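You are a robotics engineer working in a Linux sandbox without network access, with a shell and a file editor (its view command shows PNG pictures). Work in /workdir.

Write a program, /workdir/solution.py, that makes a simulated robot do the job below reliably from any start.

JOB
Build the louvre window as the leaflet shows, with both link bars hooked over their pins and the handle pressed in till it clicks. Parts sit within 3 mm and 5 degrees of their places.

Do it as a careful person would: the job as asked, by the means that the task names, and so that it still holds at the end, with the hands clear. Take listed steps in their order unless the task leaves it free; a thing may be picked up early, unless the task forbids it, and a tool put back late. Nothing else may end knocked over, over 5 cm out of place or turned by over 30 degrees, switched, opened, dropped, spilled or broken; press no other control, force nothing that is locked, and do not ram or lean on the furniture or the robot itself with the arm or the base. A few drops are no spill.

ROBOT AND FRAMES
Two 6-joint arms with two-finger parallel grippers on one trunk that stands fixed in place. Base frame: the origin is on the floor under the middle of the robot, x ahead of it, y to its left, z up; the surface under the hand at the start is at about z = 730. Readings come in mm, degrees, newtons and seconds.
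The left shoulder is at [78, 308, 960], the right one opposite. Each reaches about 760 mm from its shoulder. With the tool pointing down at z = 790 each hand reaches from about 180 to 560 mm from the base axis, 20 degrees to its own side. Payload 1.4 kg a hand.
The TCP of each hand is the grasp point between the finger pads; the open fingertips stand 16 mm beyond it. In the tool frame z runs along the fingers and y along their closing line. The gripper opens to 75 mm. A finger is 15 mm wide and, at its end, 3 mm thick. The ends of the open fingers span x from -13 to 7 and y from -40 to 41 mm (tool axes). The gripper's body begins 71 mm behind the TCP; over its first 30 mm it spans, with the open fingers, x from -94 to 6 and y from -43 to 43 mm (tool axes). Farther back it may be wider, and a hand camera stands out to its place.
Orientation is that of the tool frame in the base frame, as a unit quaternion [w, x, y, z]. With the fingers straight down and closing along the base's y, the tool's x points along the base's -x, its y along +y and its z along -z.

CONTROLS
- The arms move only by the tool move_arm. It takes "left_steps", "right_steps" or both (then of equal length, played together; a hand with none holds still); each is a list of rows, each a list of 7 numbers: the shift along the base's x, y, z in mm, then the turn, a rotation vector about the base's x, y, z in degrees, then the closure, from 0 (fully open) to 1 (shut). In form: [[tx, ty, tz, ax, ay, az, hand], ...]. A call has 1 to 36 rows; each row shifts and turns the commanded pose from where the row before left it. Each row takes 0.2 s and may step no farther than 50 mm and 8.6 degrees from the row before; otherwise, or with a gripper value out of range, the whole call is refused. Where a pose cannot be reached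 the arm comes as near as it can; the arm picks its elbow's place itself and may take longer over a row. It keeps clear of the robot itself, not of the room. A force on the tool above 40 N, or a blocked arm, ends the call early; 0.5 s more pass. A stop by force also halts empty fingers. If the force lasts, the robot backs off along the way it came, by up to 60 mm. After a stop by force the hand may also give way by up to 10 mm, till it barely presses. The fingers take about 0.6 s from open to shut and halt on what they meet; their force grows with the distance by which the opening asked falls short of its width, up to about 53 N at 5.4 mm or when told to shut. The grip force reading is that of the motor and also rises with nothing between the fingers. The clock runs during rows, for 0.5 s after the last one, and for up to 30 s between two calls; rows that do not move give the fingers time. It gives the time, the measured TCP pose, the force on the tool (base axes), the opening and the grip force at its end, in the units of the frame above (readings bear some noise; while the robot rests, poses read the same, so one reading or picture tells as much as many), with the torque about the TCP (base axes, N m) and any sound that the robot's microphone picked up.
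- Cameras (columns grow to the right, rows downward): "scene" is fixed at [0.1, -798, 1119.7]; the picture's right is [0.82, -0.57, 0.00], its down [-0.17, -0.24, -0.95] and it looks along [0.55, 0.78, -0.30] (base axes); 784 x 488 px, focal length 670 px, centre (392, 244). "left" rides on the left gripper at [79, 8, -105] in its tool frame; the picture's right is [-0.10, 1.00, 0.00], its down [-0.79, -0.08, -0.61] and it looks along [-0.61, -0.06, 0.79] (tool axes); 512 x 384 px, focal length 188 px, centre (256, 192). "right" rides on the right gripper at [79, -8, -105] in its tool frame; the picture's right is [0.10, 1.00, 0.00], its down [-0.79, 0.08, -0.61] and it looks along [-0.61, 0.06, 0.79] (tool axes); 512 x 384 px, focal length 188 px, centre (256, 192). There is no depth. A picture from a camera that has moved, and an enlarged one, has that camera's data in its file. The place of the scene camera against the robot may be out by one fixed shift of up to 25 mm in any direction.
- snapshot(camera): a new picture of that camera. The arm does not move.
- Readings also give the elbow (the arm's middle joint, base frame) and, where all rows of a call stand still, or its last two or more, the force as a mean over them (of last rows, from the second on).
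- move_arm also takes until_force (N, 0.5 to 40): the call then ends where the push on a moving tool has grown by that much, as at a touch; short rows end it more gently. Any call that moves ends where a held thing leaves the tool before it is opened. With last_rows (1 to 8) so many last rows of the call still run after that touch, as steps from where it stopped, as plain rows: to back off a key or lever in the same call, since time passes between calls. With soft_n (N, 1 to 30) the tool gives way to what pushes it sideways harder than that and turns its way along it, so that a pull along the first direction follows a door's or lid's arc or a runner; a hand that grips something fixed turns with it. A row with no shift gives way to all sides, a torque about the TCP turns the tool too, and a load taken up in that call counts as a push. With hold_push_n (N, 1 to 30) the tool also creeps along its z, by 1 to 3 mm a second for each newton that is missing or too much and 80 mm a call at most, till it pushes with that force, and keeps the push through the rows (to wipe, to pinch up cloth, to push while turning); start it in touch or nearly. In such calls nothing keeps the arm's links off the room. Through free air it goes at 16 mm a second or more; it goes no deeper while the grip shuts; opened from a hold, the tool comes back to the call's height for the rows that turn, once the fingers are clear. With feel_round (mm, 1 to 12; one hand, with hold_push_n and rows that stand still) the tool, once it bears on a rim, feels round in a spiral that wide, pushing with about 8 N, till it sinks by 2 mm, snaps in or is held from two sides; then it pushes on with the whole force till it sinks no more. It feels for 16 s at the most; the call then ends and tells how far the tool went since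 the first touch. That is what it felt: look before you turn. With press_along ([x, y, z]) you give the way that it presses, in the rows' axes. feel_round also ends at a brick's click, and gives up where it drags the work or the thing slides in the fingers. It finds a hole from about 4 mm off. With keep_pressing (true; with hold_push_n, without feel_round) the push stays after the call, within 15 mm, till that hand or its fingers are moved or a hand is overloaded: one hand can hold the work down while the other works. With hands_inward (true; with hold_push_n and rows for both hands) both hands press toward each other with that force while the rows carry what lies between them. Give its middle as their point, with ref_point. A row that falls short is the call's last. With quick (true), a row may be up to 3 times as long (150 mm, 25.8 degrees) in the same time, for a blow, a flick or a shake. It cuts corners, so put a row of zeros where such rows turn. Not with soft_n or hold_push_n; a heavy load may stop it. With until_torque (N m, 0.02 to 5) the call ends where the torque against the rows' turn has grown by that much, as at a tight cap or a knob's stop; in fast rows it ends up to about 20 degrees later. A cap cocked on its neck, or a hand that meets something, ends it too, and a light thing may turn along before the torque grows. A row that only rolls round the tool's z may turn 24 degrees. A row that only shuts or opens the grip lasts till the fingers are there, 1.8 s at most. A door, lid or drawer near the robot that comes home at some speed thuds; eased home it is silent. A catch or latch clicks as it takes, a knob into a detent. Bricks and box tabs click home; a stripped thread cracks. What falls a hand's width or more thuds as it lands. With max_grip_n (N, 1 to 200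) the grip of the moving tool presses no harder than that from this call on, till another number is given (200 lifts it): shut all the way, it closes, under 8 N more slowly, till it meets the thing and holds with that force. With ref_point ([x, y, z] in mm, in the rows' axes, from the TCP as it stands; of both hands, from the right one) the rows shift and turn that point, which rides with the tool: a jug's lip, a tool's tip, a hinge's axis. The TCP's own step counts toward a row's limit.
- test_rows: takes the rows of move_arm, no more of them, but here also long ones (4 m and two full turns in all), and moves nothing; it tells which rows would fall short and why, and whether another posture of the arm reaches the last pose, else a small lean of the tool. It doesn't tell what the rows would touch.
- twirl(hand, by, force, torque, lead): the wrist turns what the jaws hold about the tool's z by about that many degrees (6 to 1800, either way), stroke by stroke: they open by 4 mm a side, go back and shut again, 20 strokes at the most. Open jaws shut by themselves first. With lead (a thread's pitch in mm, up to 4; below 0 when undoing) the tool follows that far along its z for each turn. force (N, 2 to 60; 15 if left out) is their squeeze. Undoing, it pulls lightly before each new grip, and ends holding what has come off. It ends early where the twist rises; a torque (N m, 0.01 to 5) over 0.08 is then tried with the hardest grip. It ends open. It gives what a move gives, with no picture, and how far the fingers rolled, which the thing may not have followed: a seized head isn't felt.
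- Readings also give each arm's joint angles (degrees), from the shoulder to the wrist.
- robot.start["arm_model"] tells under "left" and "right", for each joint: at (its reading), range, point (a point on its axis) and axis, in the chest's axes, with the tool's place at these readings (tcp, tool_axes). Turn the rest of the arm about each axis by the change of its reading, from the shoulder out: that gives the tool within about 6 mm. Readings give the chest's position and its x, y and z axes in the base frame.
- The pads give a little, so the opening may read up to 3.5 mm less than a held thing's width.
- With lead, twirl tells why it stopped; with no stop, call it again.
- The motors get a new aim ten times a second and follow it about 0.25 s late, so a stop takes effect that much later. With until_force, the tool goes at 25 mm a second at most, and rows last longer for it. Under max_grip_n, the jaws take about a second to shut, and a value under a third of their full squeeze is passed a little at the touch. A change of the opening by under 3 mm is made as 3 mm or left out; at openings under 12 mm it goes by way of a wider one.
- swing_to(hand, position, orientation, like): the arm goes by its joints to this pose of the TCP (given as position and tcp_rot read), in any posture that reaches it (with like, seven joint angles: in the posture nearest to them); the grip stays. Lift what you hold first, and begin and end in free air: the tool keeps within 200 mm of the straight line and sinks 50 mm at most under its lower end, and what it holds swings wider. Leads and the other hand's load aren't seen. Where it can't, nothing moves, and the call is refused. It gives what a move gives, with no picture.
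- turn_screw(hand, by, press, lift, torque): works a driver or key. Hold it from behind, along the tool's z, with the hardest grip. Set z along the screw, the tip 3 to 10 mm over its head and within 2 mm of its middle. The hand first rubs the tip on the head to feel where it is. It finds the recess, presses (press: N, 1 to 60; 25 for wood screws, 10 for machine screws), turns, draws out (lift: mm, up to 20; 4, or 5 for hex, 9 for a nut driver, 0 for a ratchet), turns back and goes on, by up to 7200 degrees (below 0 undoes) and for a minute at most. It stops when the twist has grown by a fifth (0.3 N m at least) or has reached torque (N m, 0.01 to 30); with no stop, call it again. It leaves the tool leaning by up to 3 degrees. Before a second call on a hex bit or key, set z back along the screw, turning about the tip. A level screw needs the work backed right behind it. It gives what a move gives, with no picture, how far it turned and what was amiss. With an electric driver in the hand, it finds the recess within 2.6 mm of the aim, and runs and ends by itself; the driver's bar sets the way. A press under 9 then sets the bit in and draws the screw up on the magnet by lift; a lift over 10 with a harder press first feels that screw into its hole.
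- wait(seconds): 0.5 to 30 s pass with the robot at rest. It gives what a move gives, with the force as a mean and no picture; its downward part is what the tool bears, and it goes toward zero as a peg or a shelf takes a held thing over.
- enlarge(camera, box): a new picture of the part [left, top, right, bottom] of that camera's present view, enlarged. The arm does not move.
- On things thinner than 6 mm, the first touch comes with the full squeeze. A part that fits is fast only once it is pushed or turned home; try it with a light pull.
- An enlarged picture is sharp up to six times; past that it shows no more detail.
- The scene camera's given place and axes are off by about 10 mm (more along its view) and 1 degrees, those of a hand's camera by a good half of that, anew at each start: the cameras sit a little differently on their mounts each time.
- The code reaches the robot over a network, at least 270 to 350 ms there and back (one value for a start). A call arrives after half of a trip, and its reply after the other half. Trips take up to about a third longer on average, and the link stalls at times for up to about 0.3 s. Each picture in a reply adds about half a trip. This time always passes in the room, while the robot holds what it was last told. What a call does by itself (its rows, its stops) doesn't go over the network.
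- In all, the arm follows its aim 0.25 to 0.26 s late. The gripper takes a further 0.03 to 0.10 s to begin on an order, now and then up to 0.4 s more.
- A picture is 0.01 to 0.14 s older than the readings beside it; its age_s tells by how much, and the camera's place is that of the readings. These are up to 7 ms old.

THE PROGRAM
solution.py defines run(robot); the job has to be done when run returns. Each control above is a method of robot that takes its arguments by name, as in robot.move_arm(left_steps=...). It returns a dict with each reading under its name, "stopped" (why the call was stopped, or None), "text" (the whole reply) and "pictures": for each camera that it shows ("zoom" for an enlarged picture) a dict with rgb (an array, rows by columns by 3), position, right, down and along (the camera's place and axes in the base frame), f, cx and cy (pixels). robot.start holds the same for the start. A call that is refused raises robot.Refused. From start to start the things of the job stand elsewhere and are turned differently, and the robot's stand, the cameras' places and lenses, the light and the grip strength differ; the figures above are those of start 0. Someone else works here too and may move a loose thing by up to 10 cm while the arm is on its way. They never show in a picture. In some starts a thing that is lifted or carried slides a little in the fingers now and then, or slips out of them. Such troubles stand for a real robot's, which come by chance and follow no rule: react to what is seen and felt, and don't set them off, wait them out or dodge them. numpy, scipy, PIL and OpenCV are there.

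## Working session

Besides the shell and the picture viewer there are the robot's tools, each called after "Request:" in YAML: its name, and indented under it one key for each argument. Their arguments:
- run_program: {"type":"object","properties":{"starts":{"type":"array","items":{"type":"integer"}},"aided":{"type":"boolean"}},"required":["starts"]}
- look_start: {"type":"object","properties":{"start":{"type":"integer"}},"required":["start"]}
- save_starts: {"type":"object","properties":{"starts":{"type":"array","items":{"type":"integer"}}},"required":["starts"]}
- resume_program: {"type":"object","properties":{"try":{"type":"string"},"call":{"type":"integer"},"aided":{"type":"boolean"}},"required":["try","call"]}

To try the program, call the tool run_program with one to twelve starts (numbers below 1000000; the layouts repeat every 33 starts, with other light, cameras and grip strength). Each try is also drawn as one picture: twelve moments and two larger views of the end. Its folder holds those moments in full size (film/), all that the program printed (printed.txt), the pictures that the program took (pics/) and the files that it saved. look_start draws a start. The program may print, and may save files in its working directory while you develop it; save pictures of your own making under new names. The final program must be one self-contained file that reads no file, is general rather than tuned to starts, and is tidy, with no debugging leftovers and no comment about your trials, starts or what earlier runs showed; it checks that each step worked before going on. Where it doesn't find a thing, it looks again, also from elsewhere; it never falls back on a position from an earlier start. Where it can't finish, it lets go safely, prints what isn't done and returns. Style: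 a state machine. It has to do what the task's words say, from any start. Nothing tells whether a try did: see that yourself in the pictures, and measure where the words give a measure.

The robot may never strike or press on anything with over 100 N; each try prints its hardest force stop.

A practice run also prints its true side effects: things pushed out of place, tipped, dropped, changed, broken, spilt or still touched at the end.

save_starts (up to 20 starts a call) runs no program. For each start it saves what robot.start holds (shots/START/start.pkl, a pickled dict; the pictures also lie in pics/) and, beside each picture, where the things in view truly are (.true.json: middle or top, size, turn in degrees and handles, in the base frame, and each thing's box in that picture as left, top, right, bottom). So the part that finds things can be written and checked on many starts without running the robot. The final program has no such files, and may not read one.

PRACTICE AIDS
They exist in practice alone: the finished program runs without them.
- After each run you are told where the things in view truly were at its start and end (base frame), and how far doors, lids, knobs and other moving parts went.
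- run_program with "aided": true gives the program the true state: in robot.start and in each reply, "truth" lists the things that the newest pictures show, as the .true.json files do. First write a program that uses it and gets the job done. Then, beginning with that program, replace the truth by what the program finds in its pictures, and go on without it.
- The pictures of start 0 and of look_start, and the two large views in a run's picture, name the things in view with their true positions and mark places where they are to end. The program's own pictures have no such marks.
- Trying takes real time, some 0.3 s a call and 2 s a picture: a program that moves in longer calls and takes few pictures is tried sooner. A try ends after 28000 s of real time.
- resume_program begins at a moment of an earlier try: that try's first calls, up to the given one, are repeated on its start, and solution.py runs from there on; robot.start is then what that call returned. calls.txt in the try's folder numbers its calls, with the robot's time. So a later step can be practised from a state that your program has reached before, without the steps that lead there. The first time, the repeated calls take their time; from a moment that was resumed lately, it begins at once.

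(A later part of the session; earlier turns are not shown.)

```bash
cd /workdir; cat src/e_motion.py
```

```text
# ---------------------------------------------------------------- calibration

class Calibration:
    """Finds the arms' errors from all sightings of the fingers and of landmarks that lie flat on the table."""

    DOUBT = np.r_[1, 0.4, 0.6, 2.5, 2, 2.8, 0.4, 0.6, 9, 2.5, 2.5, 0.45, 0.45, 3.5, 3.5, 6, 0.35, 0.35, 0.35]
    USUAL = np.array([20.0, 25, 100, 50, 90, 0])
    SCATTER = np.array([0.7, 0.7, 0.7, 0.12, 0.12, 0.12])
    FLAT = np.eye(6)[[0, 1, 5]]

    def __init__(self, arms):
        self.arms, self.landmarks = arms, []
        self.sightings = {arm: [] for arm in arms}

    def add(self, outline, on_hand=False):
        """Notes where a camera stood, in the axes of the thing that it saw."""
        view, thing = outline.view, outline.thing
        if not on_hand and thing not in self.landmarks:
            self.landmarks.append(thing)
        A, b = outline.equations()
        lever = about_origin(view.eye) @ np.kron(np.eye(2), thing.T[:3, :3])
        H, g = lever.T @ A @ lever, -lever.T @ b
        soften = np.linalg.inv(np.eye(6) + H * (self.SCATTER * (0.4 if on_hand else 1)) ** 2)
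        H = soften @ H + np.diag([1e-3] * 3 + [1e-2] * 3)
        seen = nudge(inv(thing.T) @ view.T, np.linalg.solve(H, soften @ g))
        landmark = -1 if on_hand else self.landmarks.index(thing)
        self.sightings[view.arm].append((view.motors, seen, np.linalg.cholesky((H + H.T) / 2).T, landmark))

    def misses(self, x):
        """Weighted misses for each row of x: both arms' errors, then a nudge for each landmark.

        Besides the sightings it counts that the fingertips usually lie within some mm of where they are read.
        """
        marks = nudge(np.array([thing.T for thing in self.landmarks]), x[:, 38:].reshape(len(x), -1, 3) @ self.FLAT)
        out = []
        for k, arm in enumerate(self.arms):
            errors = x[:, None, 19 * k:19 * k + 19]
            usual = arm.fk(self.USUAL + arm.deflection(self.USUAL, errors), arm.base(errors))
            out.append(gap(usual, arm.fk(self.USUAL, arm.drawn_base)) * [0.3, 0.17, 0.3, 0, 0, 0])
            if self.sightings[arm]:
                motors, seen, weights, landmark = map(np.array, zip(*self.sightings[arm]))
                cameras = np.where(landmark[:, None, None] < 0, arm.mount(errors),
                                   inv(marks)[:, landmark] @ arm.camera(motors, errors))
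                out.append(np.einsum("nij,xnj->xni", weights, gap(cameras, seen)))
        return np.concatenate(out, 1)

    def solve(self):
        prior = np.diag(1 / np.r_[self.DOUBT, self.DOUBT, [200, 200, 50] * len(self.landmarks)] ** 2)
        for _ in range(3):
            x = np.concatenate([arm.errors for arm in self.arms] + [np.zeros(3 * len(self.landmarks))])
            misses = self.misses(x + 0.001 * np.eye(len(x) + 1, len(x), -1))
            trust = (1 + np.sum(misses[0] ** 2, 1, keepdims=True) / 25) ** -0.5
            J, r = ((misses[1:] - misses[0]) * trust).reshape(len(x), -1).T / 0.001, (misses[0] * trust).ravel()
            x -= np.linalg.solve(J.T @ J + prior, J.T @ r + prior @ x)
            for k, arm in enumerate(self.arms):
                arm.errors = x[19 * k:19 * k + 19]
            for thing, step in zip(self.landmarks, x[38:].reshape(-1, 3)):
                thing.T = nudge(thing.T, step @ self.FLAT)
        self.cov, self.chi = np.linalg.inv(J.T @ J + prior), np.sum(misses[0] ** 2, 1)  #DEV


# ---------------------------------------------------------------- moving and looking

ROW_MM, ROW_DEGREES = 38.0, 7.0
CEILING = 1300.0
LEAST_STEP = np.array([0.08, 0.1, 0.1, 0.15, 0.2, 0.2])
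REST = np.array([-20.0, 5, 108, 67, 90, 0])
JOINT_COST = np.array([1.3, 1.3, 1.1, 1.0, 1.0, 0.9])
PLATFORM = Shape([block((-1, 1), (-1, 1), (TABLE / PLATFORM_CORNER[2], 1)) * PLATFORM_CORNER - TABLE * UP,
                  block((-150, 30), (-60, 60), (0, 600))], 400)


def between(balls, others):
    """The least distance from each set of balls to the other balls."""
    flat = balls.reshape(-1, 4)
    low, high = (others[:, :3] - others[:, 3:]).min(0), (others[:, :3] + others[:, 3:]).max(0)
    near = np.maximum(low - flat[:, :3], flat[:, :3] - high).max(1) < flat[:, 3] + 60
    room = np.full(len(flat), 60.0)
    if near.any():
        room[near] = (cdist(flat[near, :3], others[:, :3]) - others[:, 3]).min(1) - flat[near, 3]
    return room.reshape(balls.shape[:-1]).min(-1)


def fill(path, step):
    """The joint path with points put in, so that no joint moves by more than step between two."""
    legs = [np.linspace(a, b, int(np.abs(b - a).max() / step) + 2)[1:] for a, b in zip(path[:-1], path[1:])]
    return np.vstack([path[0], *legs])


class Body:
    """The robot as a whole: takes pictures, and moves the arms clear of the things that it knows of."""

    def __init__(self, robot):
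        self.robot = robot
        self.left, self.right = self.arms = [Arm(side, robot.start) for side in ("left", "right")]
        self.things = []
        self.random = np.random.default_rng(0)
        self.clicks = 0

    def other(self, arm):
        return self.right if arm is self.left else self.left

    # -- room

    def balls(self, arm, q=None, opening=None, load=True):
        """The arm as balls, with the part that it holds."""
        q = arm.q if q is None else q
        balls = arm.balls(q, arm.opening if opening is None else opening)
        if load and arm.held:
            balls = np.concatenate([balls, carry(arm.fk(q) @ arm.grip, arm.held.shape.balls)], -2)
        return balls

    def apart(self, balls, skip=(), most=30.0):
        """The least distance from each set of balls to the things on the table, up to a bound."""
        return np.min([thing.clearance(balls, most) for thing in self.things if thing not in skip], 0)

    def clearance(self, balls, skip=(), most=30.0):
        """The same, with the table and the cloths that hang above it."""
        room = np.minimum(balls[..., 2] - balls[..., 3] - TABLE, CEILING - balls[..., 2] - balls[..., 3]).min(-1)
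        return np.minimum(room, self.apart(balls, skip, most))

    def room(self, arm, q, others, opening=None):
        """Clearance of the arm at these joint angles; the other arm counts as 12 mm thicker than it is."""
        balls = self.balls(arm, q, opening)
        return np.min([self.clearance(balls), between(balls, others) - 12, arm.own_room(q, balls)], 0)

    def route(self, arm, goal, others, opening=None, margin=14.0):
        """A short, free joint path to the goal, or None: a road map whose edges are checked when needed."""
        ends = np.array([arm.q, goal])
        ends_room = self.room(arm, ends, others, opening)
        if ends_room[1] < -2:
            dbg.log("goal blocked", arm.side, ends_room, self.clearance(self.balls(arm, goal, opening)))  #DEV
            return None

        def is_free(a, b):
            q = fill([a, b], 2.0)
            tools = arm.fk(np.vstack([q, ends]))[:, :3, 3]
            needed = np.minimum((ends_room - 2 + 0.25 * cdist(tools[:-2], tools[-2:])).min(1), margin)
            return all((self.room(arm, q[k::3], others, opening) >= needed[k::3]).all() for k in range(min(3, len(q))))

        if is_free(*ends):
            arm.trail.extend(ends)
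            return ends
        tools = arm.fk(ends)
        lifts = [shift(0, 0, h) @ tools for h in (40, 90, 150)] + [tools @ shift(0, 0, -h) for h in (50, 110)]
        nodes, more = ends, np.vstack([REST, arm.ik(np.vstack(lifts)), *arm.trail])
        cost, checked = np.zeros((0, 0)), set()
        for spread in (12, 20, 28):
            mix = np.clip(self.random.uniform(-0.4, 1.4, (500, 1)) + self.random.normal(0, 0.15, (500, 6)), 0, 1)
            more = np.vstack([more, ends[0] + mix * (ends[1] - ends[0]) + self.random.normal(0, spread, (500, 6))])
            more = more[arm.room(more) > 2][:280]
            nodes, more = np.vstack([nodes, more[self.room(arm, more, others, opening) > margin][:80]]), np.zeros((0, 6))
            known, cost = cost, cdist(nodes * JOINT_COST, nodes * JOINT_COST) ** 1.15 + 20
            cost[:len(known), :len(known)] = known
            for _ in range(120):
                lengths, before = dijkstra(cost, indices=0, return_predecessors=True)
                if np.isinf(lengths[1]):
                    break
                chain = [1]
                while chain[0]:
                    chain.insert(0, before[chain[0]])
                for edge in zip(chain[:-1], chain[1:]):
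                    if edge not in checked and not is_free(*nodes[list(edge)]):
                        cost[edge] = cost[edge[::-1]] = np.inf
                        break
                    checked.add(edge)
                else:
                    arm.trail.extend(nodes[chain])
                    return nodes[chain]
        dbg.log("no route", arm.side, ends_room, len(nodes), ends)  #DEV
        return None

    # -- moving

    @staticmethod
    def pace(arm, path, speed):
        """The joint path cut into rows of at most speed mm, eased in and out."""
        q = fill(path, 1.0)
        tools = arm.fk(q)
        steps = gap(tools[1:], tools[:-1])
        spin = np.maximum(norm(steps[:, 3:]), np.abs(np.diff(q, axis=0)).max(1))
        way = np.r_[0, np.cumsum(np.maximum(norm(steps[:, :3]) / speed, spin / min(ROW_DEGREES, speed / 2)) + 1e-9)]
        count = int(np.ceil(way[-1] + 0.9))
        strides = np.r_[0.55, np.ones(count - 2), 0.55] if count > 2 else np.ones(count)
        marks = np.cumsum(strides) / strides.sum() * way[-1]
        return np.stack([np.interp(marks, way, column) for column in q.T], -1)

    def call(self, method, **arguments):
        reply = getattr(self.robot, method)(**arguments)
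        if "left_position" in reply:
            for arm in self.arms:
                arm.read(reply)
        dbg.called(method, reply)  #DEV
        self.clicks += bool(re.search("snap|click", str(reply.get("heard"))))
        return reply

    def send(self, aims, rest=0):
        """Plays the arms' motor aims, a row for each; tells whether all rows were run."""
        rows, passed = {}, {}
        for arm, series in aims.items():
            tools, rows[arm], passed[arm] = arm.fk(np.vstack([arm.aim, series]), arm.drawn_base), [], [arm.aim]
            for step, aim in zip(gap(tools[1:], tools[:-1]), series):
                parts = int(max(norm(step[:3]) / 49.5, norm(step[3:]) / 8.5)) + 1
                rows[arm] += [[*map(float, step / parts), arm.closure]] * parts
                passed[arm] += list(np.linspace(passed[arm][-1], aim, parts + 1)[1:])
            arm.aim = series[-1]
        count = max(map(len, rows.values())) + rest
        for arm in rows:
            rows[arm] += [[0.0] * 6 + [arm.closure]] * (count - len(rows[arm]))
        for k in range(0, count, 36):
            reply = self.call("move_arm", **{arm.side + "_steps": rows[arm][k:k + 36] for arm in rows})
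            short = re.search(r"out of reach.*?row (\d+)", reply["text"])
            if reply["stopped"] or short:
                dbg.log("CUT", reply["stopped"], [l for l in reply["text"].splitlines() if "out of reach" in l])  #DEV
                for arm in rows:
                    last = [arm.motors] if reply["stopped"] else passed[arm][:k + int(short[1]) + 1][-2:]
                    arm.aim = np.clip(arm.motors, np.min(last, 0), np.max(last, 0))
                return False
        return True

    def follow(self, plans, rest=0, trust=0.35):
        """Moves the arms through rows of true joint angles; each aim leads its joint by that joint's friction.

        In free air, a joint that slid to its end tells where its aim really is; trust is the share taken over.
        """
        aims, ends = {}, {}
        for arm, rows in plans.items():
            motors, aim, slid, aims[arm] = arm.motors, arm.aim, np.zeros(6), []
            for q in rows:
                step = q - arm.deflection(q) - motors
                onward = step * slid > 0
                moves = onward | (np.abs(step) > LEAST_STEP)
                slid = np.where(moves, slid * onward + step, slid)
                motors = motors + step * moves
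                aim = np.where(moves, motors + arm.friction(q) * np.sign(step), aim)
                aims[arm].append(aim)
            ends[arm] = motors, np.abs(slid) > 0.25
        done = self.send({arm: np.array(series) for arm, series in aims.items()}, rest)
        dbg.moved(self, plans, done)  #DEV
        if any(arm.held and arm.opening < SHUT for arm in self.arms):
            raise Setback("the part has slipped out")
        if not done:
            raise Stopped("an arm was stopped on its way")
        for arm, (motors, telling) in ends.items():
            arm.aim = arm.aim + trust * np.clip(arm.motors - motors, -1.5, 1.5) * telling

    def ways(self, goals):
        """Rows that take the arms to their goals, in an order in which they can go one after the other; or None."""
        for order in itertools.permutations(goals):
            plans, at = {}, {}
            for arm in order:
                other, opening = self.other(arm), arm.opening if arm.held else FULL_OPENING * (1 - arm.closure)
                path = self.route(arm, goals[arm], self.balls(other, at.get(other)), opening)
                if path is None:
                    break
                plans[arm], at[arm] = self.pace(arm, path, ROW_MM), goals[arm]
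            else:
                return plans
        return None

    def travel(self, goals):
        """Takes one or both arms to joint goals through free air; where they bar each other, by way of their rests."""
        for _ in range(5):
            out = [{arm: REST} for arm in self.arms if np.abs(arm.q - REST).max() > 4]
            plans = next(filter(None, map(self.ways, [goals, *out])), None)
            if plans is None:
                break
            for some in [plans] if self.keep_apart(plans) else [{arm: plans[arm]} for arm in plans]:
                self.follow(some)
            if all(np.abs(arm.q - q).max() < 4 for arm, q in goals.items()):
                return
        raise Setback("there is no free way for the arms")

    def keep_apart(self, plans):
        if len(plans) < 2:
            return True
        count = max(map(len, plans.values()))
        one, two = (self.balls(arm, rows[np.minimum(np.arange(count), len(rows) - 1)]) for arm, rows in plans.items())
        return min(between(a, b) for a, b in zip(one, two)) > 30

    def line(self, arm, *poses):
        """Joint angles along straight lines through tool poses."""
        lines = []
        for start, goal in zip(poses, poses[1:]):
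            step = gap(goal, start)
            count = int(max(norm(step[:3]) / 6, norm(step[3:]) / 3)) + 2
            lines.append(arm.ik(nudge(start, np.linspace(0, 1, count)[:, None] * step), margin=-1.5))
        if np.isnan(np.vstack(lines)).any():
            raise Setback(f"the {arm.side} hand can't go straight to where it should")
        return np.vstack(lines)

    def glide(self, arm, *goals, speed=15.0, trust=0.35):
        """Moves the tool along straight lines through the poses."""
        self.follow({arm: self.pace(arm, self.line(arm, arm.tool, *goals), speed)}, trust=trust)

    def settle(self, arm, goal, way, within, points=np.zeros((1, 3))):
        """Comes to a pose in free air along a way, with all joints sliding to the last.

        It tries again while points that ride with the tool miss their places.
        """
        q, before = self.line(arm, goal, shift(*(-8 * way)) @ goal)[[0, -1]]
        run_up = np.copysign(np.maximum(np.abs(before - q), 0.5), before - q + 0.05)
        for again in range(4):
            rows = self.pace(arm, self.line(arm, arm.tool, arm.fk(q + run_up)), 15)
            self.follow({arm: np.vstack([rows, q + np.outer([0.65, 0.35, 0.12, 0], run_up)])}, trust=0.65)
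            miss = put(arm.tool, points) - put(goal, points)
            if norm(miss - 0.65 * np.outer(miss @ way, way)).max() < within:
                return
            if again and norm(miss).max() > 6:
                raise Setback(f"something is in the {arm.side} hand's way")

    def bear_down(self, arm, goal, force, point):
        """Moves to a pose while pushing down with a force at a point, and eases off again."""
        q = self.pace(arm, self.line(arm, arm.tool, goal), 10)
        leads = arm.yielding(q, -force * UP, put(arm.fk(q) @ inv(arm.tool), point))
        rising = np.linspace(arm.q, q[0] + leads[0], 3 + int(force / 5))[1:]
        with contextlib.suppress(Stopped):
            self.follow({arm: np.vstack([rising, q + leads])}, rest=1, trust=0)
        self.send({arm: np.linspace(arm.aim, arm.motors, 3 + int(force / 10))[1:]})

    def set_fingers(self, arm, opening):
        arm.closure = float(np.clip(1 - opening / FULL_OPENING, 0, 1))
        self.send({arm: arm.aim[None]})

    # -- looking

    def look(self, arm, points=None, margin=12.0):
        """A picture from a hand's camera: its whole view, or the part that holds the points, with a margin (mm)."""
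        if points is None:
            picture = self.call("snapshot", camera=arm.side)["pictures"][arm.side]
        else:
            whole = arm.lens
            size, local = np.array(whole["rgb"].shape[1::-1]), put(inv(arm.camera(arm.motors)), points)
            depth = np.maximum(local[:, 2:], 30)
            pixels, rim = local[:, :2] / depth * whole["f"] + [whole["cx"], whole["cy"]], margin * whole["f"] / depth
            low, high = np.clip([(pixels - rim).min(0), (pixels + rim).max(0)], 0, size)
            span = size * np.clip(((high - low) / size).max(), 1 / 6, 1)
            corner = np.clip((low + high - span) / 2, 0, size - span)
            box = [int(edge) for edge in np.r_[corner, corner + span].round()]
            picture = self.call("enlarge", camera=arm.side, box=box)["pictures"]["zoom"]
        view = View(picture, arm, np.vstack([self.balls(each, load=False) for each in self.arms]))
        dbg.seen(view)  #DEV
        return view

    def vantage(self, arm, points, distances, cost, others, skip=()):
        """Joint angles from which the arm's camera has a free sight of the points, or None.

        cost(directions, q) rates the directions from the points to the camera; a degree of travel counts 1.
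        The others are the other arm's balls in each of its postures; in the first it must not block the sight.
        Places with a straight way to the arm's rest go first.
        """
        count, target = 16000, points.mean(0)
        rise = np.arcsin(self.random.uniform(0.45, 1, count))
        azimuth, roll = self.random.uniform(-np.pi, np.pi, (2, count))
        directions = np.c_[np.cos(rise) * np.cos(azimuth), np.cos(rise) * np.sin(azimuth), np.sin(rise)]
        eyes = target + directions * self.random.uniform(*distances, (count, 1))
        rays = np.c_[self.random.uniform(-0.55, 0.55, count), self.random.uniform(-0.55, -0.25, count), np.ones(count)]
        cameras = heading(-directions, np.c_[np.cos(roll), np.sin(roll), 0 * roll], eyes) @ inv(heading(rays, [1, 0, 0]))
        q = arm.ik(cameras @ inv(arm.mount()), margin=5)
        directions, eyes, cameras, q = (each[np.isfinite(q[:, 0])] for each in (directions, eyes, cameras, q))
        local = put(inv(cameras), points)
        u, v = np.abs(local[..., 0] / local[..., 2]), local[..., 1] / local[..., 2]
        lost = np.maximum(np.maximum(u - 1.25, -0.95 - v), v + 0.1 - 0.3 * np.maximum(u - 0.35, 0))
        costs = norm((q - arm.q) * JOINT_COST) + cost(directions, q) + 1500 * np.clip(lost, 0, 0.3).mean(1)
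        options = []
        for batch in np.array_split(np.argsort(costs)[:800], 20):
            for k in batch[self.room(arm, q[batch], np.vstack(others)) > 20] if len(batch) and len(options) < 50 else ():
                sight = beads(target + 45 * directions[k], eyes[k], 4, 8)
                if self.clearance(sight, skip) > 0 and between(sight, others[0]) > 15:
                    options.append(q[k])
                    if self.room(arm, fill([REST, q[k]], 5), others[0]).min() > 12:
                        return q[k]
        return options[0] if options else None
```

```bash
cd /workdir; cat src/f_scene.py
```

```text
# ---------------------------------------------------------------- finding things

WORKPLACE = np.array([400.0, 50.0, TABLE + 30])
UNKNOWN = Shape([block((150, 900), (-900, 900), (0, 125)), block((500, 900), (-900, 900), (0, 190)),
                 block((570, 900), (-900, 900), (0, 270))], 900)
LOW_THINGS = Shape([block((150, 900), (-900, 900), (0, 110))], 900)
OUTSKIRTS = Shape([block((150, 900), (-900, -600), (0, 110)), block((150, 900), (580, 900), (0, 110)),
                   block((660, 900), (360, 900), (0, 270)), block((840, 900), (-900, 900), (0, 400))], 900)
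FLAT_DOUBT = np.array([15, 15, 0.01, 0.01, 0.01, 8])
SURE = 0.62


def levelled(T):
    """The nearest pose that stands flat on the table."""
    return heading(UP, T[:3, 0], [*T[:2, 3], TABLE])


class Scene(Body):
    """Finds the frame and the parts, and keeps track of them."""

    def __init__(self, robot):
        super().__init__(robot)
        self.forget()

    def forget(self):
        """Starts with nothing known of the table, and keeps the arms above all that may be on it."""
        self.frame, self.tray, self.unknown = None, None, Thing(UNKNOWN, shift(0, 0, TABLE))
        self.things = [Thing(PLATFORM, shift(0, 0, TABLE)), self.unknown, Thing(OUTSKIRTS, shift(0, 0, TABLE))]
        self.calibration, self.wide_views = Calibration(self.arms), []

    def loose(self, shape):
        return [thing for thing in self.things if thing.shape is shape and thing.seat is None]

    def seated(self):
        return [thing for thing in self.things if thing.seat is not None]

    def move_frame(self, T):
        self.frame.T = T
        for part in self.seated():
            part.T = T @ part.seat

    def solids(self):
        """The things that pictures show as modelled, held ones included."""
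        things = self.things + [arm.held for arm in self.arms if arm.held]
        return [thing for thing in things if thing.shape not in (UNKNOWN, LOW_THINGS, OUTSKIRTS, *RACKS.values())]

    def visit(self, wishes):
        """Takes arms to where they see points: {arm: (points, distances, cost of the directions and joint angles)}."""
        goals = {arm: REST for arm in self.arms if arm not in wishes}
        for arm, wish in wishes.items():
            other = self.other(arm)
            q = np.array([0.0, 0, 90, 80, 90, 0]) if other in wishes and other not in goals else goals.get(other)
            goals[arm] = self.vantage(arm, *wish, [self.balls(other, q)], skip=[self.unknown])
            if goals[arm] is None:
                raise Setback(f"the {arm.side} hand finds no place to look from")
        self.travel(goals)

    def tour(self, points, distances, count):
        """Takes arms, one stop after the other, to see their points from directions far apart: {arm: points}."""
        earlier = {arm: [] for arm in points}

        def cost(arm):
            return lambda directions, q: 200 * (1 - directions[:, 2]) - 320 * np.minimum(
                cdist(directions, [-UP, *earlier[arm]]).min(1), 0.75)

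        for _ in range(count):
            self.visit({arm: (points[arm], distances, cost(arm)) for arm in points})
            for arm in points:
                earlier[arm].append(unit(arm.camera(arm.motors)[:3, 3] - points[arm].mean(0)))
            yield

    # -- the frame

    def match_frame(self, view, seeds):
        """The frame as one picture shows it, allowing for a camera that is some degrees off; sets the view's pose."""
        light = view.unblocked(np.log(cv2.GaussianBlur(view.image[..., 2], (0, 0), 1.2) + 12))

        def score(poses):
            bright, dark = np.split(view.probe(light, poses, FRAME_MARKS), 2, axis=1)
            contrast = np.clip(np.nan_to_num(bright - dark), -0.2, 0.35 * FRAME_WEIGHTS ** 0.7) @ FRAME_WEIGHTS ** 0.7
            tilt = np.degrees(norm(poses[:, :2, 2]))
            sunk = put(inv(poses), view.eye)[:, 2] - (view.eye[2] - TABLE)
            return contrast - (tilt / 5) ** 2 - (sunk / 20) ** 2

        poses, scores = seeds, score(seeds)
        for count, reach in ((150, 14), (30, 7)):
            poses = distinct(poses, scores, count, reach)
            poses, scores = hunt(score, [view], FRAME, poses, reach, [40, 40, 30, 8, 8, 8], self.random, keep=20)
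        trials = []
        for T in distinct(poses, scores, 3, 15):
            rate = Outline(view, Thing(FRAME, T)).rater(1.3)
            poses, scores = hunt(lambda poses: 10 * score(poses) + rate(poses), [view], FRAME, np.array([T] * 12),
                                 6, [20, 20, 20, 4, 4, 4], self.random, width=20, keep=4)
            trials.append((scores[0], poses[0]))
        T = max(trials, key=lambda trial: trial[0])[1]
        level = levelled(T)
        view.T = level @ inv(T) @ view.T
        adjust([view], [Thing(FRAME, level)], [Belief(view, [15, 15, 15, 3, 3, 3])], (2, 2, 2, 1.5))
        dbg.log("match", [int(t[0]) for t in trials])  #DEV
        return level

    def find_frame(self, view):
        """Looks for the frame anywhere in front of the robot; the brass bush tells which way round it lies.

        Returns its pose, either way round, or None.
        """
        view.T = view.arm.camera(view.motors)
        x, y, yaw = grid(np.arange(-180, 181, 12), np.arange(-240, 241, 12), np.arange(0, 180, 5))
        frame = Thing(FRAME, self.match_frame(view, shift(WORKPLACE[0] + x, WORKPLACE[1] + y, TABLE) @ turn("z", yaw)))
        share, length = support(adjust([view], [frame], [], (2,)))
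        spots = [put(frame.T @ turn("z", yaw), rod("z", BUSH, [(FRAME_TOP + 5, 5)], 8)) for yaw in (0, 180)]
        colours = [sample(view.image, view.pixels(spot)).mean(0) + 5 for spot in spots]
        brass = [np.log(green / blue) for _, green, blue in colours]
        dbg.log("frame", share, length, brass, frame.T[:3, 3])  #DEV
        if share < 0.62 or length < 1100:
            return None
        if abs(brass[0] - brass[1]) > 0.3 and view.shows(spots[np.argmax(brass)]).all():
            self.frame = Thing(FRAME, frame.T @ turn("z", 180 * np.argmax(brass)))
            self.frame.merit = 1.0
            self.things.append(self.frame)
        return frame.T

    def orient(self, view, landmarks, rough=False):
        """Sets a view's pose by things whose places are known, and returns their outlines.

        A rough search, for the frame, allows for a camera that is some centimetres off.
        """
        view.T = view.arm.camera(view.motors)
        if rough:
            slips = self.random.normal(size=(6000, 6)) * [15, 15, 12, 4, 4, 4]
            view.T = self.frame.T @ inv(self.match_frame(view, nudge(self.frame.T, slips, view.eye))) @ view.T
        return register(view, landmarks, (2 if rough else 4) * CAMERA_DOUBT, self.random, self.solids())

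    def sight(self, view, landmark, rough=False):
        """Calibrates with a view of a landmark; tells whether the landmark was seen well enough for that."""
        outlines = self.orient(view, [landmark], rough)
        share, length = support(outlines)
        dbg.log("sight", view.arm.side, view.n, "%.2f %d" % (share, length), gap(view.T, view.arm.camera(view.motors)))  #DEV
        if share < 0.66 or length < 4.5 * landmark.shape.radius:
            return False
        self.calibration.add(outlines[0])
        self.calibration.solve()
        return True

    def sight_fingers(self, arm):
        """Finds how the camera sits on the hand from a picture of the open fingers."""
        tips = Thing(fingertips(arm.opening), np.eye(4))
        view = self.look(arm, put(arm.tool, np.vstack(tips.shape.solids)))
        view.T, view.blocked[:] = arm.mount(), 9999
        rate = Outline(view, tips).rater(1.5)
        poses, _ = hunt(rate, [view], tips.shape, np.array([tips.T] * 10), 2.5, [3, 3, 4, 0.4, 0.4, 0.4], self.random)
        view.T = inv(poses[0]) @ view.T
        outlines = adjust([view], [tips], [Belief(view, [2, 2, 2, 0.3, 0.3, 0.3])], (1, 1, 0.7, 0.7))
        dbg.log("fingers", arm.side, support(outlines), gap(view.T, arm.mount()))  #DEV
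        if support(outlines)[0] > 0.7:
            self.calibration.add(outlines[0], on_hand=True)
            self.calibration.solve()

    def locate_frame(self):
        """Finds the frame, and calibrates both arms by seeing it in many postures."""
        def wish(arm, points, distances, x, y):
            earlier = np.array([arm.q] + [sighting[0] for sighting in self.calibration.sightings[arm]])
            return points, distances, lambda directions, q: (220 * norm(directions - unit([x, -y * arm.sign, 0.85]))
                                                             - 2 * np.minimum(cdist(q, earlier).min(1), 85) * bool(self.frame))

        points = WORKPLACE + block((-170, 170), (-200, 200), [0])
        for lean in [(-0.1, 0.45), (0.1, 0.7), (-0.4, 0.45), (0, 0.2)] * 3:
            distances = (300, 400) if self.frame else (380, 460)
            self.visit({arm: wish(arm, points, distances, *lean) for arm in (self.right, self.left)})
            views = [self.look(arm) for arm in (self.right, self.left)]
            self.wide_views += views
            for view in views:
                T = self.frame.T if self.frame else self.find_frame(view)
                if T is not None:
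                    points = put(T, block((-140, 140), (-140, 140), [FRAME_TOP]))
            if self.frame:
                for view in views:
                    self.sight(view, self.frame, rough=True) or self.sight(view, self.frame, rough=True)
                if min(map(len, self.calibration.sightings.values())) >= 4:
                    return
        raise Setback("the frame can't be seen well enough")

    # -- the parts

    def refresh(self, views):
        for view in views:
            view.T = view.arm.camera(view.motors)
        return views

    def find_standing(self, views, shape, xs, ys, yaws, limit, least, widths, height=0.0, doubt=FLAT_DOUBT):
        """Things that stand upright, at about a known height, anywhere in a part of the table."""
        x, y, yaw = grid(xs, ys, yaws)
        seeds = shift(x, y, TABLE + height) @ turn("z", yaw)
        merit = tint(views, shape.colour, seeds, shape.spots)
        seeds = seeds[np.argsort(-merit)[:8000]]
        for thing in self.solids():
            seeds = seeds[thing.distance(put(seeds, shape.spots[::3])).min(1, initial=9) > 0]

        def prior(poses):
            return -((poses[:, 2, 3] - TABLE - height) / 25) ** 2 - 3 * (1 - poses[:, 2, 2])

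        found = search(views, shape, seeds, doubt, widths, limit, least, self.random, prior)
        dbg.log("standing", shape.colour, [(gap(t.T, shift(0, 0, 0)), round(float(t.score), 2)) for t in found])  #DEV
        self.things += found
        return found

    def find_strays(self, views, shape, low, high, limit):
        """Parts that lie any way up in a part of the table; they replace those that were known there."""
        old = [part for part in self.loose(shape) if (low < part.centre[:2]).all() and (part.centre[:2] < high).all()]
        self.things = [thing for thing in self.things if thing not in old]
        known = [thing for thing in self.solids() if thing.shape.colour in (shape.colour, "pale") or thing.shape is PLATFORM]
        rest = [view.without(known) for view in views]
        if shape.colour == "dark":
            seeds, widths = tumbled(rest, shape, low, high, self.solids(), self.random), (3, 1.5)
        else:
            seeds, widths = strewn(shape, low, high, self.random), (5, 2.5, 1.2)
        found = search(rest, shape, seeds, [10, 10, 8, 20, 20, 20], widths, limit + 1, 0.45, self.random,
                       lambda poses: resting(shape, poses), by_colour=shape is not BAR)
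        beliefs = [Belief(view, CAMERA_DOUBT) for view in views] + [Belief(part, [3, 3, 3, 8, 8, 8]) for part in found]
        outlines = adjust(views, found, beliefs, (2, 2, 1.5, 1.5), self.solids())
        for part in found:
            part.merit = support(outlines, part)[0] * min(1, support(outlines, part)[1] / (6 * shape.radius))
            for earlier in old:
                if norm(earlier.centre - part.centre) < 25 and part.merit > 0.4:
                    part.merit, part.failures = max(part.merit, min(earlier.merit + 0.12, SURE)), earlier.failures
            dbg.log("stray", part.centre, "%.2f %.2f %d" % (part.score, *support(outlines, part)), part.T[2, :3])  #DEV
        self.things += sorted((part for part in found if part.merit > 0.4), key=lambda part: -part.merit)[:limit]
        dbg.fit("strays", outlines, None, None)  #DEV

    def find_racked(self, views, shape, limit):
        """Slats or bars that stand on edge in their rack."""
        self.things = [thing for thing in self.things if thing not in self.loose(shape)]
        side = 1 if shape is SLAT else -1
        found = self.find_standing(views, shape, np.arange(260, 640, 12), side * np.arange(0, 580, 4), np.arange(-21, 22, 3),
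                                   limit, 0.3, (4, 3, 1.5), 6.0, [15, 15, 2, 4, 1, 5])
        for thing in found:
            thing.merit = 1.0
        self.things += [Thing(RACKS[shape], levelled(part.T)) for part in found]

    def find_handle(self, views):
        """The handle, where it stands in the tray's boss."""
        stand = self.tray.T @ shift(*BOSS, 6)
        seeds = nudge(stand, self.random.normal(size=(300, 6)) * [1, 1, 1, 4, 4, 0])
        for handle in search(views, HANDLE, seeds, [2, 2, 1, 4, 4, 0.1], (2.5, 1.2), 1, 0.3, self.random,
                             lambda poses: -np.sum((gap(poses, stand) / [10, 10, 10, 30, 30, 99]) ** 2, -1)):
            dbg.log("handle", gap(handle.T, stand), handle.score)  #DEV
            handle.merit = 1.0
            self.things.append(handle)

    def survey(self):
        """Looks over the table on both sides of the frame and notes all that is on it."""
        near, far = block((170, 480), (-540, -40), [TABLE + 15]), block((440, 780), (-520, -60), [TABLE + 15])
        rack = block((260, 620), (110, 470), [TABLE + 70])
        views = {arm: [] for arm in self.arms}
        for _ in self.tour({self.right: near, self.left: rack}, (340, 420), 3):
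            for arm, points in ((self.right, near), (self.left, rack)):
                self.wide_views.append(self.look(arm))
                self.sight(self.wide_views[-1], self.frame)
                views[arm].append(self.look(arm, points))
            views[self.right].append(self.look(self.right, far))
        self.things.remove(self.unknown)
        self.find_standing(self.refresh(self.wide_views), LEAFLET, np.arange(460, 860, 25), np.arange(-900, 400, 25),
                           np.arange(-16, 17, 8), 2, 0.33, (14, 6), doubt=FLAT_DOUBT * [2, 2, 1, 1, 1, 1])
        self.things.append(self.unknown)
        self.unknown.shape = LOW_THINGS
        for _ in self.tour({self.right: far}, (290, 380), 2):
            views[self.right].append(self.look(self.right, far))
        self.things.remove(self.unknown)
        self.find_racked(self.refresh(views[self.left]), SLAT, 3)
        views = self.refresh(views[self.right])
        for self.tray in self.find_standing(views, TRAY, np.arange(260, 640, 14), np.arange(-450, 0, 14),
                                            np.arange(0, 360, 10), 1, 0.3, (5, 2)):
            for view in views:
                self.sight(view, self.tray)
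            self.find_handle(self.refresh(views))
        self.find_racked(views, BAR, 2)
        self.find_strays(views, CLIP, np.array([180, -580]), np.array([800, 20]), 6)

    def inspect(self, shape, centre, reach, limit):
        """Looks from three sides for parts of a shape around a point on the table."""
        arm = self.left if centre[1] > 60 else self.right
        points = block((-reach, reach), (-reach, reach), [0]) + [*centre[:2], TABLE + 15]
        views = [self.look(arm, points) for _ in self.tour({arm: points}, (130 + reach, 210 + reach), 3)]
        self.find_strays(views, shape, centre[:2] - reach, centre[:2] + reach, limit)

    def relocate_frame(self):
        """Finds the frame again after it has been moved, with all that is seated in it."""
        points = put(self.frame.T, block((-200, 200), (-200, 200), [FRAME_TOP]))
        x, y, yaw = grid(np.arange(-120, 121, 8), np.arange(-120, 121, 8), np.arange(-40, 41, 4))
        for arm in self.arms:
            for _ in self.tour({arm: points}, (380, 460), 2):
                view = self.look(arm)
                level = self.match_frame(view, self.frame.T @ shift(x, y, 0) @ turn("z", yaw))
                T = arm.camera(arm.motors) @ inv(view.T) @ level
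                if support(adjust([view], [Thing(FRAME, level)], [], (2,)))[0] > 0.5:
                    self.move_frame(levelled(T))
                    self.frame.merit = 1.0
                    return
        raise Setback("the frame can't be found again")
```

```bash
cd /workdir; cat src/g_plans.py
```

```text
# ---------------------------------------------------------------- grasps and plans

FINGERTIP, BACK_OFF = 16.0, 48.0
HANDOVER_COST, DRAG_COST = 120.0, 300.0
SWAY = np.array([(x, y, 1.5, 0) for x in (-3.5, 3.5) for y in (-3.5, 3.5)])
PAD = np.array([0.0, 0.0, 9.0])
CLOSING = {"x": turn("z", 90) @ turn("x", 180), "y": turn("x", 180), "z": turn("x", 90)}
Pinch = collections.namedtuple("Pinch", "centre axis width angles beyond cost")


class Kind:
    """A kind of part: its shape, the turns that leave it the same, and the ways to hold it.

    A pinch has the pads close on a point along an axis, from several angles, with the tips so far beyond the point.
    The part comes out of its rack by lift. It is measured at rise above its seat, and its tips begin to go in at
    entry above it; it is pressed home with one of the forces (N) after the other. Its twins are poses that look much
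    like it.
    """

    def __init__(self, name, shape, symmetries, pinches, lift, rise, entry, tips, forces=(7, 12), twins=()):
        self.name, self.shape, self.symmetries = name, shape, np.reshape(symmetries, (-1, 4, 4))
        self.lift, self.rise, self.entry, self.tips = lift, rise, entry, np.array(tips, float)
        self.forces, self.twins = forces, twins
        rows = [(S @ shift(*pinch.centre) @ CLOSING[pinch.axis] @ turn("y", angle) @ turn("z", flip)
                 @ shift(0, 0, pinch.beyond - FINGERTIP), pinch.width, pinch.cost)
                for pinch in pinches for S in self.symmetries for angle in pinch.angles for flip in (0, 180)]
        grasps, widths, costs = map(np.array, zip(*rows))
        keep = np.zeros(len(rows), bool)
        keep[np.unique(grasps.round(2).reshape(-1, 16) + 0.0, axis=0, return_index=True)[1]] = True
        keep &= Thing(shape, np.eye(4)).clearance(carry(grasps, hand_balls(widths + 2))) > 0
        self.grasps, self.widths, self.costs = grasps[keep], widths[keep], costs[keep]

    def pairs(self):
        """For each two grasps, the cost of having both on the part at once."""
        return np.array([self.beside(grasp) for grasp in self.grasps])

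    def beside(self, grasp):
        """For each grasp, the cost of taking it while another hand has this one."""
        room = hand_room(carry(inv(grasp) @ self.grasps, hand_balls(self.widths + 16)))
        facing = self.grasps[:, :3, 2] @ grasp[:3, 2]
        return np.where((room > 3) & (facing < 0.55), 8 * np.maximum(14 - room, 0) + 20 * np.maximum(facing, 0), np.inf)


@functools.cache
def hand_field():
    """Distances from a hand with any opening up to 50 mm, on a grid of 4 mm in the tool's axes."""
    balls = hand_balls(np.array([8, 30, 50])).reshape(-1, 4)
    points = block(*(np.arange(-a, b, 4) for a, b in ((140, 148), (100, 104), (240, 60))))
    return np.concatenate([(cdist(some, balls[:, :3]) - balls[:, 3]).min(1)
                           for some in np.array_split(points, 40)]).reshape(72, 51, 75)


def hand_room(balls):
    """The least distance from a hand to each set of balls, which are given in its tool's axes."""
    cells = np.clip(((balls[..., :3] + [140, 100, 240]) / 4).round().astype(int), 0, [71, 50, 74])
    outside = norm(balls[..., :3] + [140, 100, 240] - 4 * cells)
    return (np.hypot(hand_field()[cells[..., 0], cells[..., 1], cells[..., 2]].clip(0), outside) - balls[..., 3]).min(-1)


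AROUND, ABOVE = range(0, 360, 15), range(-60, 61, 12)
CLIPS = Kind("clip", CLIP, np.eye(4), [
    Pinch((0, 0, 36), "x", 32.5, AROUND, 7, 0), Pinch((0, 0, 27), "x", 32.5, AROUND, 7, 12),
    Pinch((0, 0, 44), "x", 32.5, AROUND, 7, 12),
    Pinch((-1, 0, PIN_Z), "x", 30.5, AROUND, 7, 25), Pinch((-7, 0, 60), "x", 19, AROUND, 7, 25),
    Pinch((-7, 0, 5), "x", 19, AROUND, 7, 25),
    Pinch((-7, 0, 77), "y", 12, range(-108, 109, 12), 9, 0), Pinch((10, 0, 34), "y", 16, range(0, 360, 30), 7, 10),
    Pinch((-7, 0, 6), "y", 12, range(135, 286, 15), 7, 10)], lift=30, rise=58, entry=26, tips=[(12, 0, 14)],
    twins=[shift(x, 0, 45) @ turn(axis, 180) @ shift(-x, 0, -45) for axis, x in (("x", 0), ("y", -7), ("z", -7))])
SLATS = Kind("slat", SLAT, [turn("z", a) @ shift(0, 0, 50) @ turn("x", b) @ shift(0, 0, -50) for a in (0, 180) for b in (0, 180)], [
    Pinch((0, 0, 82), "y", 5, ABOVE, 14, 0), Pinch((35, 0, 82), "y", 5, ABOVE, 14, 25),
    Pinch((70, 0, 82), "y", 5, ABOVE, 14, 70), Pinch((86, 0, 50), "y", 5, (-120, -90, -60, 60, 90, 120), 14, 80)],
    lift=50, rise=108, entry=86, tips=[(-105, 0, 0), (105, 0, 0)])
BARS = Kind("link bar", BAR, turn("z", [0, 180]), [
    Pinch((44, 0, 16), "y", 4, ABOVE, 7, 0), Pinch((32, 0, 16), "y", 4, ABOVE, 7, 5), Pinch((56, 0, 16), "y", 4, ABOVE, 7, 12),
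    Pinch((0, 0, 14), "y", 4, range(0, 360, 30), 7, 0), Pinch((0, 0, 12), "z", 24, range(-30, 211, 30), 2, 30)],
    lift=25, rise=46, entry=19, tips=[(-SOCKET_PITCH, 0, 0), (SOCKET_PITCH, 0, 0)])
HANDLES = Kind("handle", HANDLE, turn("z", np.arange(0, 360, 20)), [
    Pinch((0, 0, 62), "y", 17, range(0, 121, 15), 9, 0), Pinch((0, 0, 20), "y", 8, (90, 120, 150, 180), 5, 20)],
    lift=28, rise=36, entry=BUSH_TOP - HANDLE_Z, tips=[(0, 0, 0)], forces=(22, 28, 34, 34))

Step = collections.namedtuple("Step", "kind seat name")
STEPS = (
    [Step(CLIPS, shift(side * JAMB, y, 5) @ turn("z", 90 - 90 * side), f"a clip in the jamb {word} the bush")
     for side, word in ((-1, "without"), (1, "with")) for y in (SOCKET_PITCH, 0, -SOCKET_PITCH)]
    + [Step(SLATS, shift(0, y, 9), "a slat") for y in (SOCKET_PITCH, 0, -SOCKET_PITCH)]
    + [Step(BARS, shift(side * BAR_X, 0, PIN_Z + 8 - NOTCH_TOP) @ turn("z", 90), "a link bar") for side in (-1, 1)]
    + [Step(HANDLES, shift(*BUSH, HANDLE_Z), "the handle")])
Pick = collections.namedtuple("Pick", "cost arm part grasp width opening")
Drag = collections.namedtuple("Drag", "cost arm part tool motion")


class Planner(Scene):
    """Chooses grasps, and the hands that a part goes through on the way to its seat."""

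    def strain(self, arm, q):
        """The cost of postures near the joints' limits; the first axis runs over the poses of one movement."""
        return np.nan_to_num(70 * np.exp(-arm.room(q).min(0) / 6), nan=np.inf)

    def placings(self, arm, step, grasps, widths):
        """The cost of seating the part with each grasp, in each of its equal poses."""
        seats = self.frame.T @ step.seat @ step.kind.symmetries
        tools, widths = seats @ grasps[:, None], np.repeat(widths[:, None], len(seats), 1)
        lean = np.degrees(np.arccos(np.clip(-tools[..., 2, 2], -1, 1)))
        lifts = shift(0, 0, np.array([0, 0.5, 1]) * step.kind.rise)[:, None, None]
        q = arm.ik(np.concatenate([lifts @ tools, [tools @ shift(0, 0, -35)]]), margin=0)
        costs = self.strain(arm, q) + lean ** 2 / 40 + np.where(lean > 66, np.inf, 0)
        if step.kind is CLIPS:
            costs += 15 * (grasps[:, 0, 0] < 0)[:, None]
        if step.kind is HANDLES:
            costs[costs > np.sort(costs, 1)[:, 1:2]] = np.inf
        open_ = np.isfinite(costs)
        q = q[:, open_]
        balls = arm.balls(q, widths[open_] + 10)
        pressing = q[0] + arm.yielding(q[0], -step.kind.forces[-2] * UP, arm.fk(q[0])[..., :3, 3])
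        room = np.min([self.clearance(balls, most=6).min(0), arm.own_room(q, balls).min(0), 3 * arm.room(pressing),
                       arm.own_room(pressing, arm.balls(pressing, widths[open_])) - 3], 0)
        costs[open_] += np.where(room > 0.5, 6 * np.maximum(6 - room, 0), np.inf)
        costs[open_] += 8 * np.maximum(np.abs(pressing - q[0]).max(1) - 11, 0)
        return costs

    def prospects(self, step):
        """For each arm and grasp, the cost of getting the part seated from there, with up to three handovers."""
        kind = step.kind
        values = {arm: self.placings(arm, step, kind.grasps, kind.widths).min(1) + kind.costs for arm in self.arms}
        for _ in range(3):
            values = {arm: np.minimum(values[arm], HANDOVER_COST + kind.costs + (kind.pairs + values[self.other(arm)]).min(1))
                      for arm in self.arms}
        return values

    def pickings(self, arm, kind, part, values):
        """The best way for the arm to pick the part up, given what each grasp is worth afterwards; or None."""
        index, roll, lift = grid(np.flatnonzero(np.isfinite(values)), (-8, 0, 8), (0, 2, 4))
        index = index.astype(int)
        tools = shift(0, 0, lift) @ part.T @ kind.grasps[index] @ shift(0, 0, 9) @ turn("x", roll) @ shift(0, 0, -9)
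        away = [tools @ shift(0, 0, -back) for back in (0, 14, BACK_OFF)]
        q = arm.ik(np.array([*away, shift(0, 0, kind.lift) @ tools]), margin=0)
        costs = values[index] + self.strain(arm, q) + 30 * (1 + tools[:, 2, 2]) + 1.2 * np.abs(roll) + 9 * lift
        costs += self.random.uniform(0, 25 * part.failures, len(costs))
        best = np.flatnonzero(np.isfinite(costs) & (tools[:, 2, 2] < 0))
        best = best[np.argsort(costs[best])[:500]]
        index, tools, q, costs = index[best], tools[best], q[:, best], costs[best]
        widths, soft, picks = kind.widths[index], self.loose(CLIP), []
        for margin, cost in ((12, 0), (7, 12), (4, 35)) if len(best) else ():
            balls = arm.balls(q[[0, 0, 1, 2]], widths + 2 * margin * np.array([[0], [1], [1], [1]]))
            hard = self.clearance(balls, [part, *soft], 0).min(0)
            beside = self.apart(balls[1] + SWAY[:, None, None], [part, *soft], 0).min(0)
            others = np.min([np.full(len(best), 30)] + [thing.clearance(balls, 4).min(0) for thing in soft if thing is not part], 0)
            total = costs + cost - 28 * beside + 14 * np.maximum(4 - others, 0)
            total[(hard < -1.2) | (others < -2.5) | (arm.own_room(q[[0, 0, 1, 2]], balls).min(0) < 0)] = np.inf
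            k = total.argmin()
            if np.isfinite(total[k]):
                picks.append(Pick(total[k], arm, part, inv(part.T) @ tools[k], widths[k], widths[k] + 2 * margin))
        return min(picks, key=lambda pick: pick.cost, default=None)

    def burden(self, part):
        """The cost of taking a part that others lie on, or that was hard to make out or to pick."""
        raised = np.array([part.balls + [0, 0, h, 0] for h in (0, 6, 14, 24)])
        rooms = [thing.clearance(raised) for thing in self.loose(CLIP) if thing is not part]
        covered = sum(room[1:].min() < min(room[0] - 1.5, -1) for room in rooms)
        return 150 * covered + 400 * max(SURE + 0.08 - part.merit, 0) + 60 * part.failures

    def choose(self, step, parts):
        """The best pick for a step among these parts, or a drag that makes a better one possible; or None."""
        def cost(plan):
            return plan.cost + self.burden(plan.part) if plan else np.inf

        values, pairs = self.prospects(step), list(itertools.product(self.arms, parts))
        plans = [self.pickings(arm, step.kind, part, values[arm]) for arm, part in pairs]
        dbg.log("picks", [(p.arm.side, p.part.centre.round(), int(p.cost), int(self.burden(p.part))) for p in plans if p])  #DEV
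        if step.kind is not SLATS and all(not plan or plan.cost > values[plan.arm].min() + DRAG_COST for plan in plans):
            plans += [self.plan_drag(arm, step.kind, part, values[arm]) for arm, part in pairs]
            dbg.log("drags", [(p.arm.side, p.part.centre.round(), int(p.cost), gap(p.motion @ p.tool, p.tool)[[0, 1, 5]]) for p in plans[len(pairs):] if p])  #DEV
        return min(plans, key=cost, default=None)

    def comfort(self, arm, balls, skip):
        """The cost of leaving a part's balls at places where they are hemmed in or hard to reach."""
        x, y, _ = np.moveaxis(balls[..., :3].mean(-2), -1, 0)
        far = np.hypot(x - arm.base()[0, 3], y - arm.base()[1, 3]) - 480
        return 4 * (35 - self.apart(balls, skip, 35)) + np.maximum([far, 270 - x, (-400 - y) / 2], 0).sum(0)

    def hardship(self, arm, kind, part, values, motions):
        """Roughly what it would cost to pick a part up after each of these motions over the table."""
        tools = part.T @ kind.grasps
        index = np.flatnonzero((tools[:, 2, 2] < -0.75) & (np.abs(tools[:, 2, 1]) < 0.3))
        tools = shift(0, 0, 8) @ motions[:, None] @ tools[index]
        costs = values[index] + self.strain(arm, arm.ik(np.array([tools, tools @ shift(0, 0, -BACK_OFF)])))
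        near = np.nonzero(np.isfinite(costs))
        costs[near] += 25 * (6 - self.apart(carry(tools[near], hand_balls(kind.widths[index[near[1]]] + 20)[:, ::3]), [part], 6))
        return costs.min(1, initial=700)

    def drags(self, arm, kind, part, values):
        """Paths along which a part can be dragged, and what each costs till the part is picked up, with more drags or none."""
        x, y, spin = grid(np.arange(-175, 176, 25), np.arange(-175, 176, 25), np.arange(-75, 76, 25))
        steps, marks = np.c_[x, y, 0 * x, np.outer(spin, UP)], np.c_[x, y, spin]
        paths = nudge(np.eye(4), np.multiply.outer(np.linspace(0, 1, 9), steps), part.centre)
        swept = carry(paths[1:], part.balls[::len(part.balls) // 40 + 1] + [0, 0, 1.5, 0])
        bumps = 40 * np.maximum(-self.apart(swept, [part, *self.loose(CLIP)], 1), 0)
        places = 0.4 * self.comfort(arm, swept[-1], [part]) + bumps[-1]
        direct = later = places + self.hardship(arm, kind, part, values, paths[-1])
        hops = cdist(marks, marks)
        hops = np.where(hops < 40, 0.25 * hops + 0.2 * places, np.inf)
        for _ in range(12):
            later = np.minimum(later, (hops + later).min(1))
        costs = np.minimum(direct, later + DRAG_COST / 2) + bumps.max(0) + 0.3 * norm(marks * [1, 1, 1.5])
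        return paths[:, norm(marks) > 0], costs[norm(marks) > 0]

    def plan_drag(self, arm, kind, part, values, count=12000):
        """The best way to drag and turn a part into the open, with the shut fingertips on top of it; or None."""
        balls = part.balls[self.random.integers(len(part.balls), size=count)]
        fingers = np.c_[self.random.normal(size=(count, 2)) * self.random.uniform(0, 1.5, (count, 1)), -np.ones(count)]
        tools = heading(fingers, self.random.normal(size=(count, 3)), balls[:, :3] + balls[:, 3:] * UP) @ shift(0, 0, -FINGERTIP)
        q = arm.ik(shift(0, 0, [[35], [3]]) @ tools)
        able = np.flatnonzero(np.isfinite(q[..., 0]).all(0))[:1000]
        hand = arm.balls(q[:, able], 0.0)
        able = able[np.minimum(self.clearance(hand, [part, *self.loose(CLIP)], 3) - 2, self.apart(hand, most=1)).min(0) > 0]
        if not len(able):
            return None
        paths, efforts = self.drags(arm, kind, part, values)
        efforts += self.random.uniform(0, 30 * part.failures, len(efforts))
        some, able = np.argsort(efforts)[(600 * self.random.random(count) ** 3).astype(int)], self.random.choice(able, count)
        paths, tools = paths[::2, some], tools[able]
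        q = arm.ik(shift(0, 0, 3) @ paths @ tools)
        costs = efforts[some] + self.strain(arm, q) + 80 * (1 + tools[:, 2, 2]) + norm(balls[able, :3] - part.centre)
        for k in np.argsort(costs)[:min(500, np.isfinite(costs).sum())]:
            hand = arm.balls(q[:, k], 0.0)
            if min(self.clearance(hand, [part, *self.loose(CLIP)]).min() - 2, arm.own_room(q[:, k], hand).min() - 8) > 0:
                return Drag(costs[k] + DRAG_COST / 2, arm, part, tools[k], paths[-1, k])
        return None

    def plan_lay_down(self, arm, count=40000):
        """A tool pose at which the held part touches a free part of the table and lies as low as it can."""
        part = arm.held
        parts = pose(Rotation.random(count, self.random).as_matrix()) @ shift(*-part.shape.centre)
        balls = carry(parts, part.shape.balls[::len(part.shape.balls) // 40 + 1])
        heights = -(balls[..., 2] - balls[..., 3]).min(1)
        x, y = self.random.uniform([230, -480], [620, 480], (count, 2)).T
        tools = shift(x, y, TABLE + heights) @ parts @ inv(arm.grip)
        q = arm.ik(shift(0, 0, [[0], [45]]) @ tools)
        hand = carry(tools, hand_balls(arm.width + 16)[::6])
        costs = self.strain(arm, q) + 4 * heights + np.where((hand[..., 2] - hand[..., 3]).min(1) > TABLE + 3, 0, np.inf)
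        best = np.argsort(costs)[:min(600, np.isfinite(costs).sum())]
        costs = costs[best] + self.comfort(arm, carry(tools[best] @ arm.grip, part.shape.balls), [])
        for k in best[np.argsort(costs)]:
            hand = self.balls(arm, q[:, k], arm.width + 16, load=False)
            if min(self.clearance(hand).min(), arm.own_room(q[:, k], hand).min()) > 2:
                return tools[k]
        raise Setback("there is no free place on the table")

    def meeting(self, giver, kind, grasp, width):
        """Joint angles at which the other hand can come in to this grasp on the giver's part, with their cost."""
        taker, count = self.other(giver), 30000
        axes = Rotation.random(count, self.random).as_matrix()
        places = self.random.uniform([250, -170, TABLE + 130], [480, 200, TABLE + 300], (count, 3))
        parts = pose(axes, places) @ shift(*-kind.shape.centre)
        parts = parts[np.isfinite(giver.ik(parts @ inv(giver.grip), margin=6)[:, 0])]
        ways = shift(0, 0, [[0], [-BACK_OFF]])
        gives, takes = giver.ik(parts @ inv(giver.grip) @ ways, margin=6), taker.ik(parts @ grasp @ ways, margin=6)
        costs = (self.strain(giver, gives) + self.strain(taker, takes) + 0.2 * (parts[:, 2, 3] - TABLE)
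                 + 0.2 * (norm(gives[0] - giver.q) + norm(takes[0] - Calibration.USUAL)))
        for k in np.argsort(costs)[:min(60, np.isfinite(costs).sum())]:
            one, two = self.balls(giver, gives[:, k]), taker.balls(takes[:, k], width + 24)
            links = sum(map(len, LINK_BALLS))
            apart = min(between(one[0, :links], two[0]), between(two[0, :links], one[0]))
            rooms = [self.clearance(one).min(), self.clearance(two).min(), apart - 10, between(one[0], two[1]) + 12,
                     giver.own_room(gives[:, k], one).min() + 20, taker.own_room(takes[:, k], two).min() + 20]
            if min(rooms) > 25:
                return costs[k], gives[0, k], takes[1, k]
        return None

    def plan_handover(self, giver, step):
        """The other hand's grasp, its width, and the joint angles of both arms as that hand comes in."""
        kind, plans = step.kind, []
        costs = kind.beside(inv(giver.grip)) + self.prospects(step)[self.other(giver)]
        for tried, k in enumerate(np.argsort(costs)[:min(24, np.isfinite(costs).sum())]):
            if plans and tried >= 5:
                break
            meeting = self.meeting(giver, kind, kind.grasps[k], kind.widths[k])
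            if meeting:
                plans.append((costs[k] + meeting[0], kind.grasps[k], kind.widths[k], *meeting[1:]))
        if not plans:
            raise Setback(f"the {kind.name} can't be passed to the other hand")
        return min(plans, key=lambda plan: plan[0])[1:]
```

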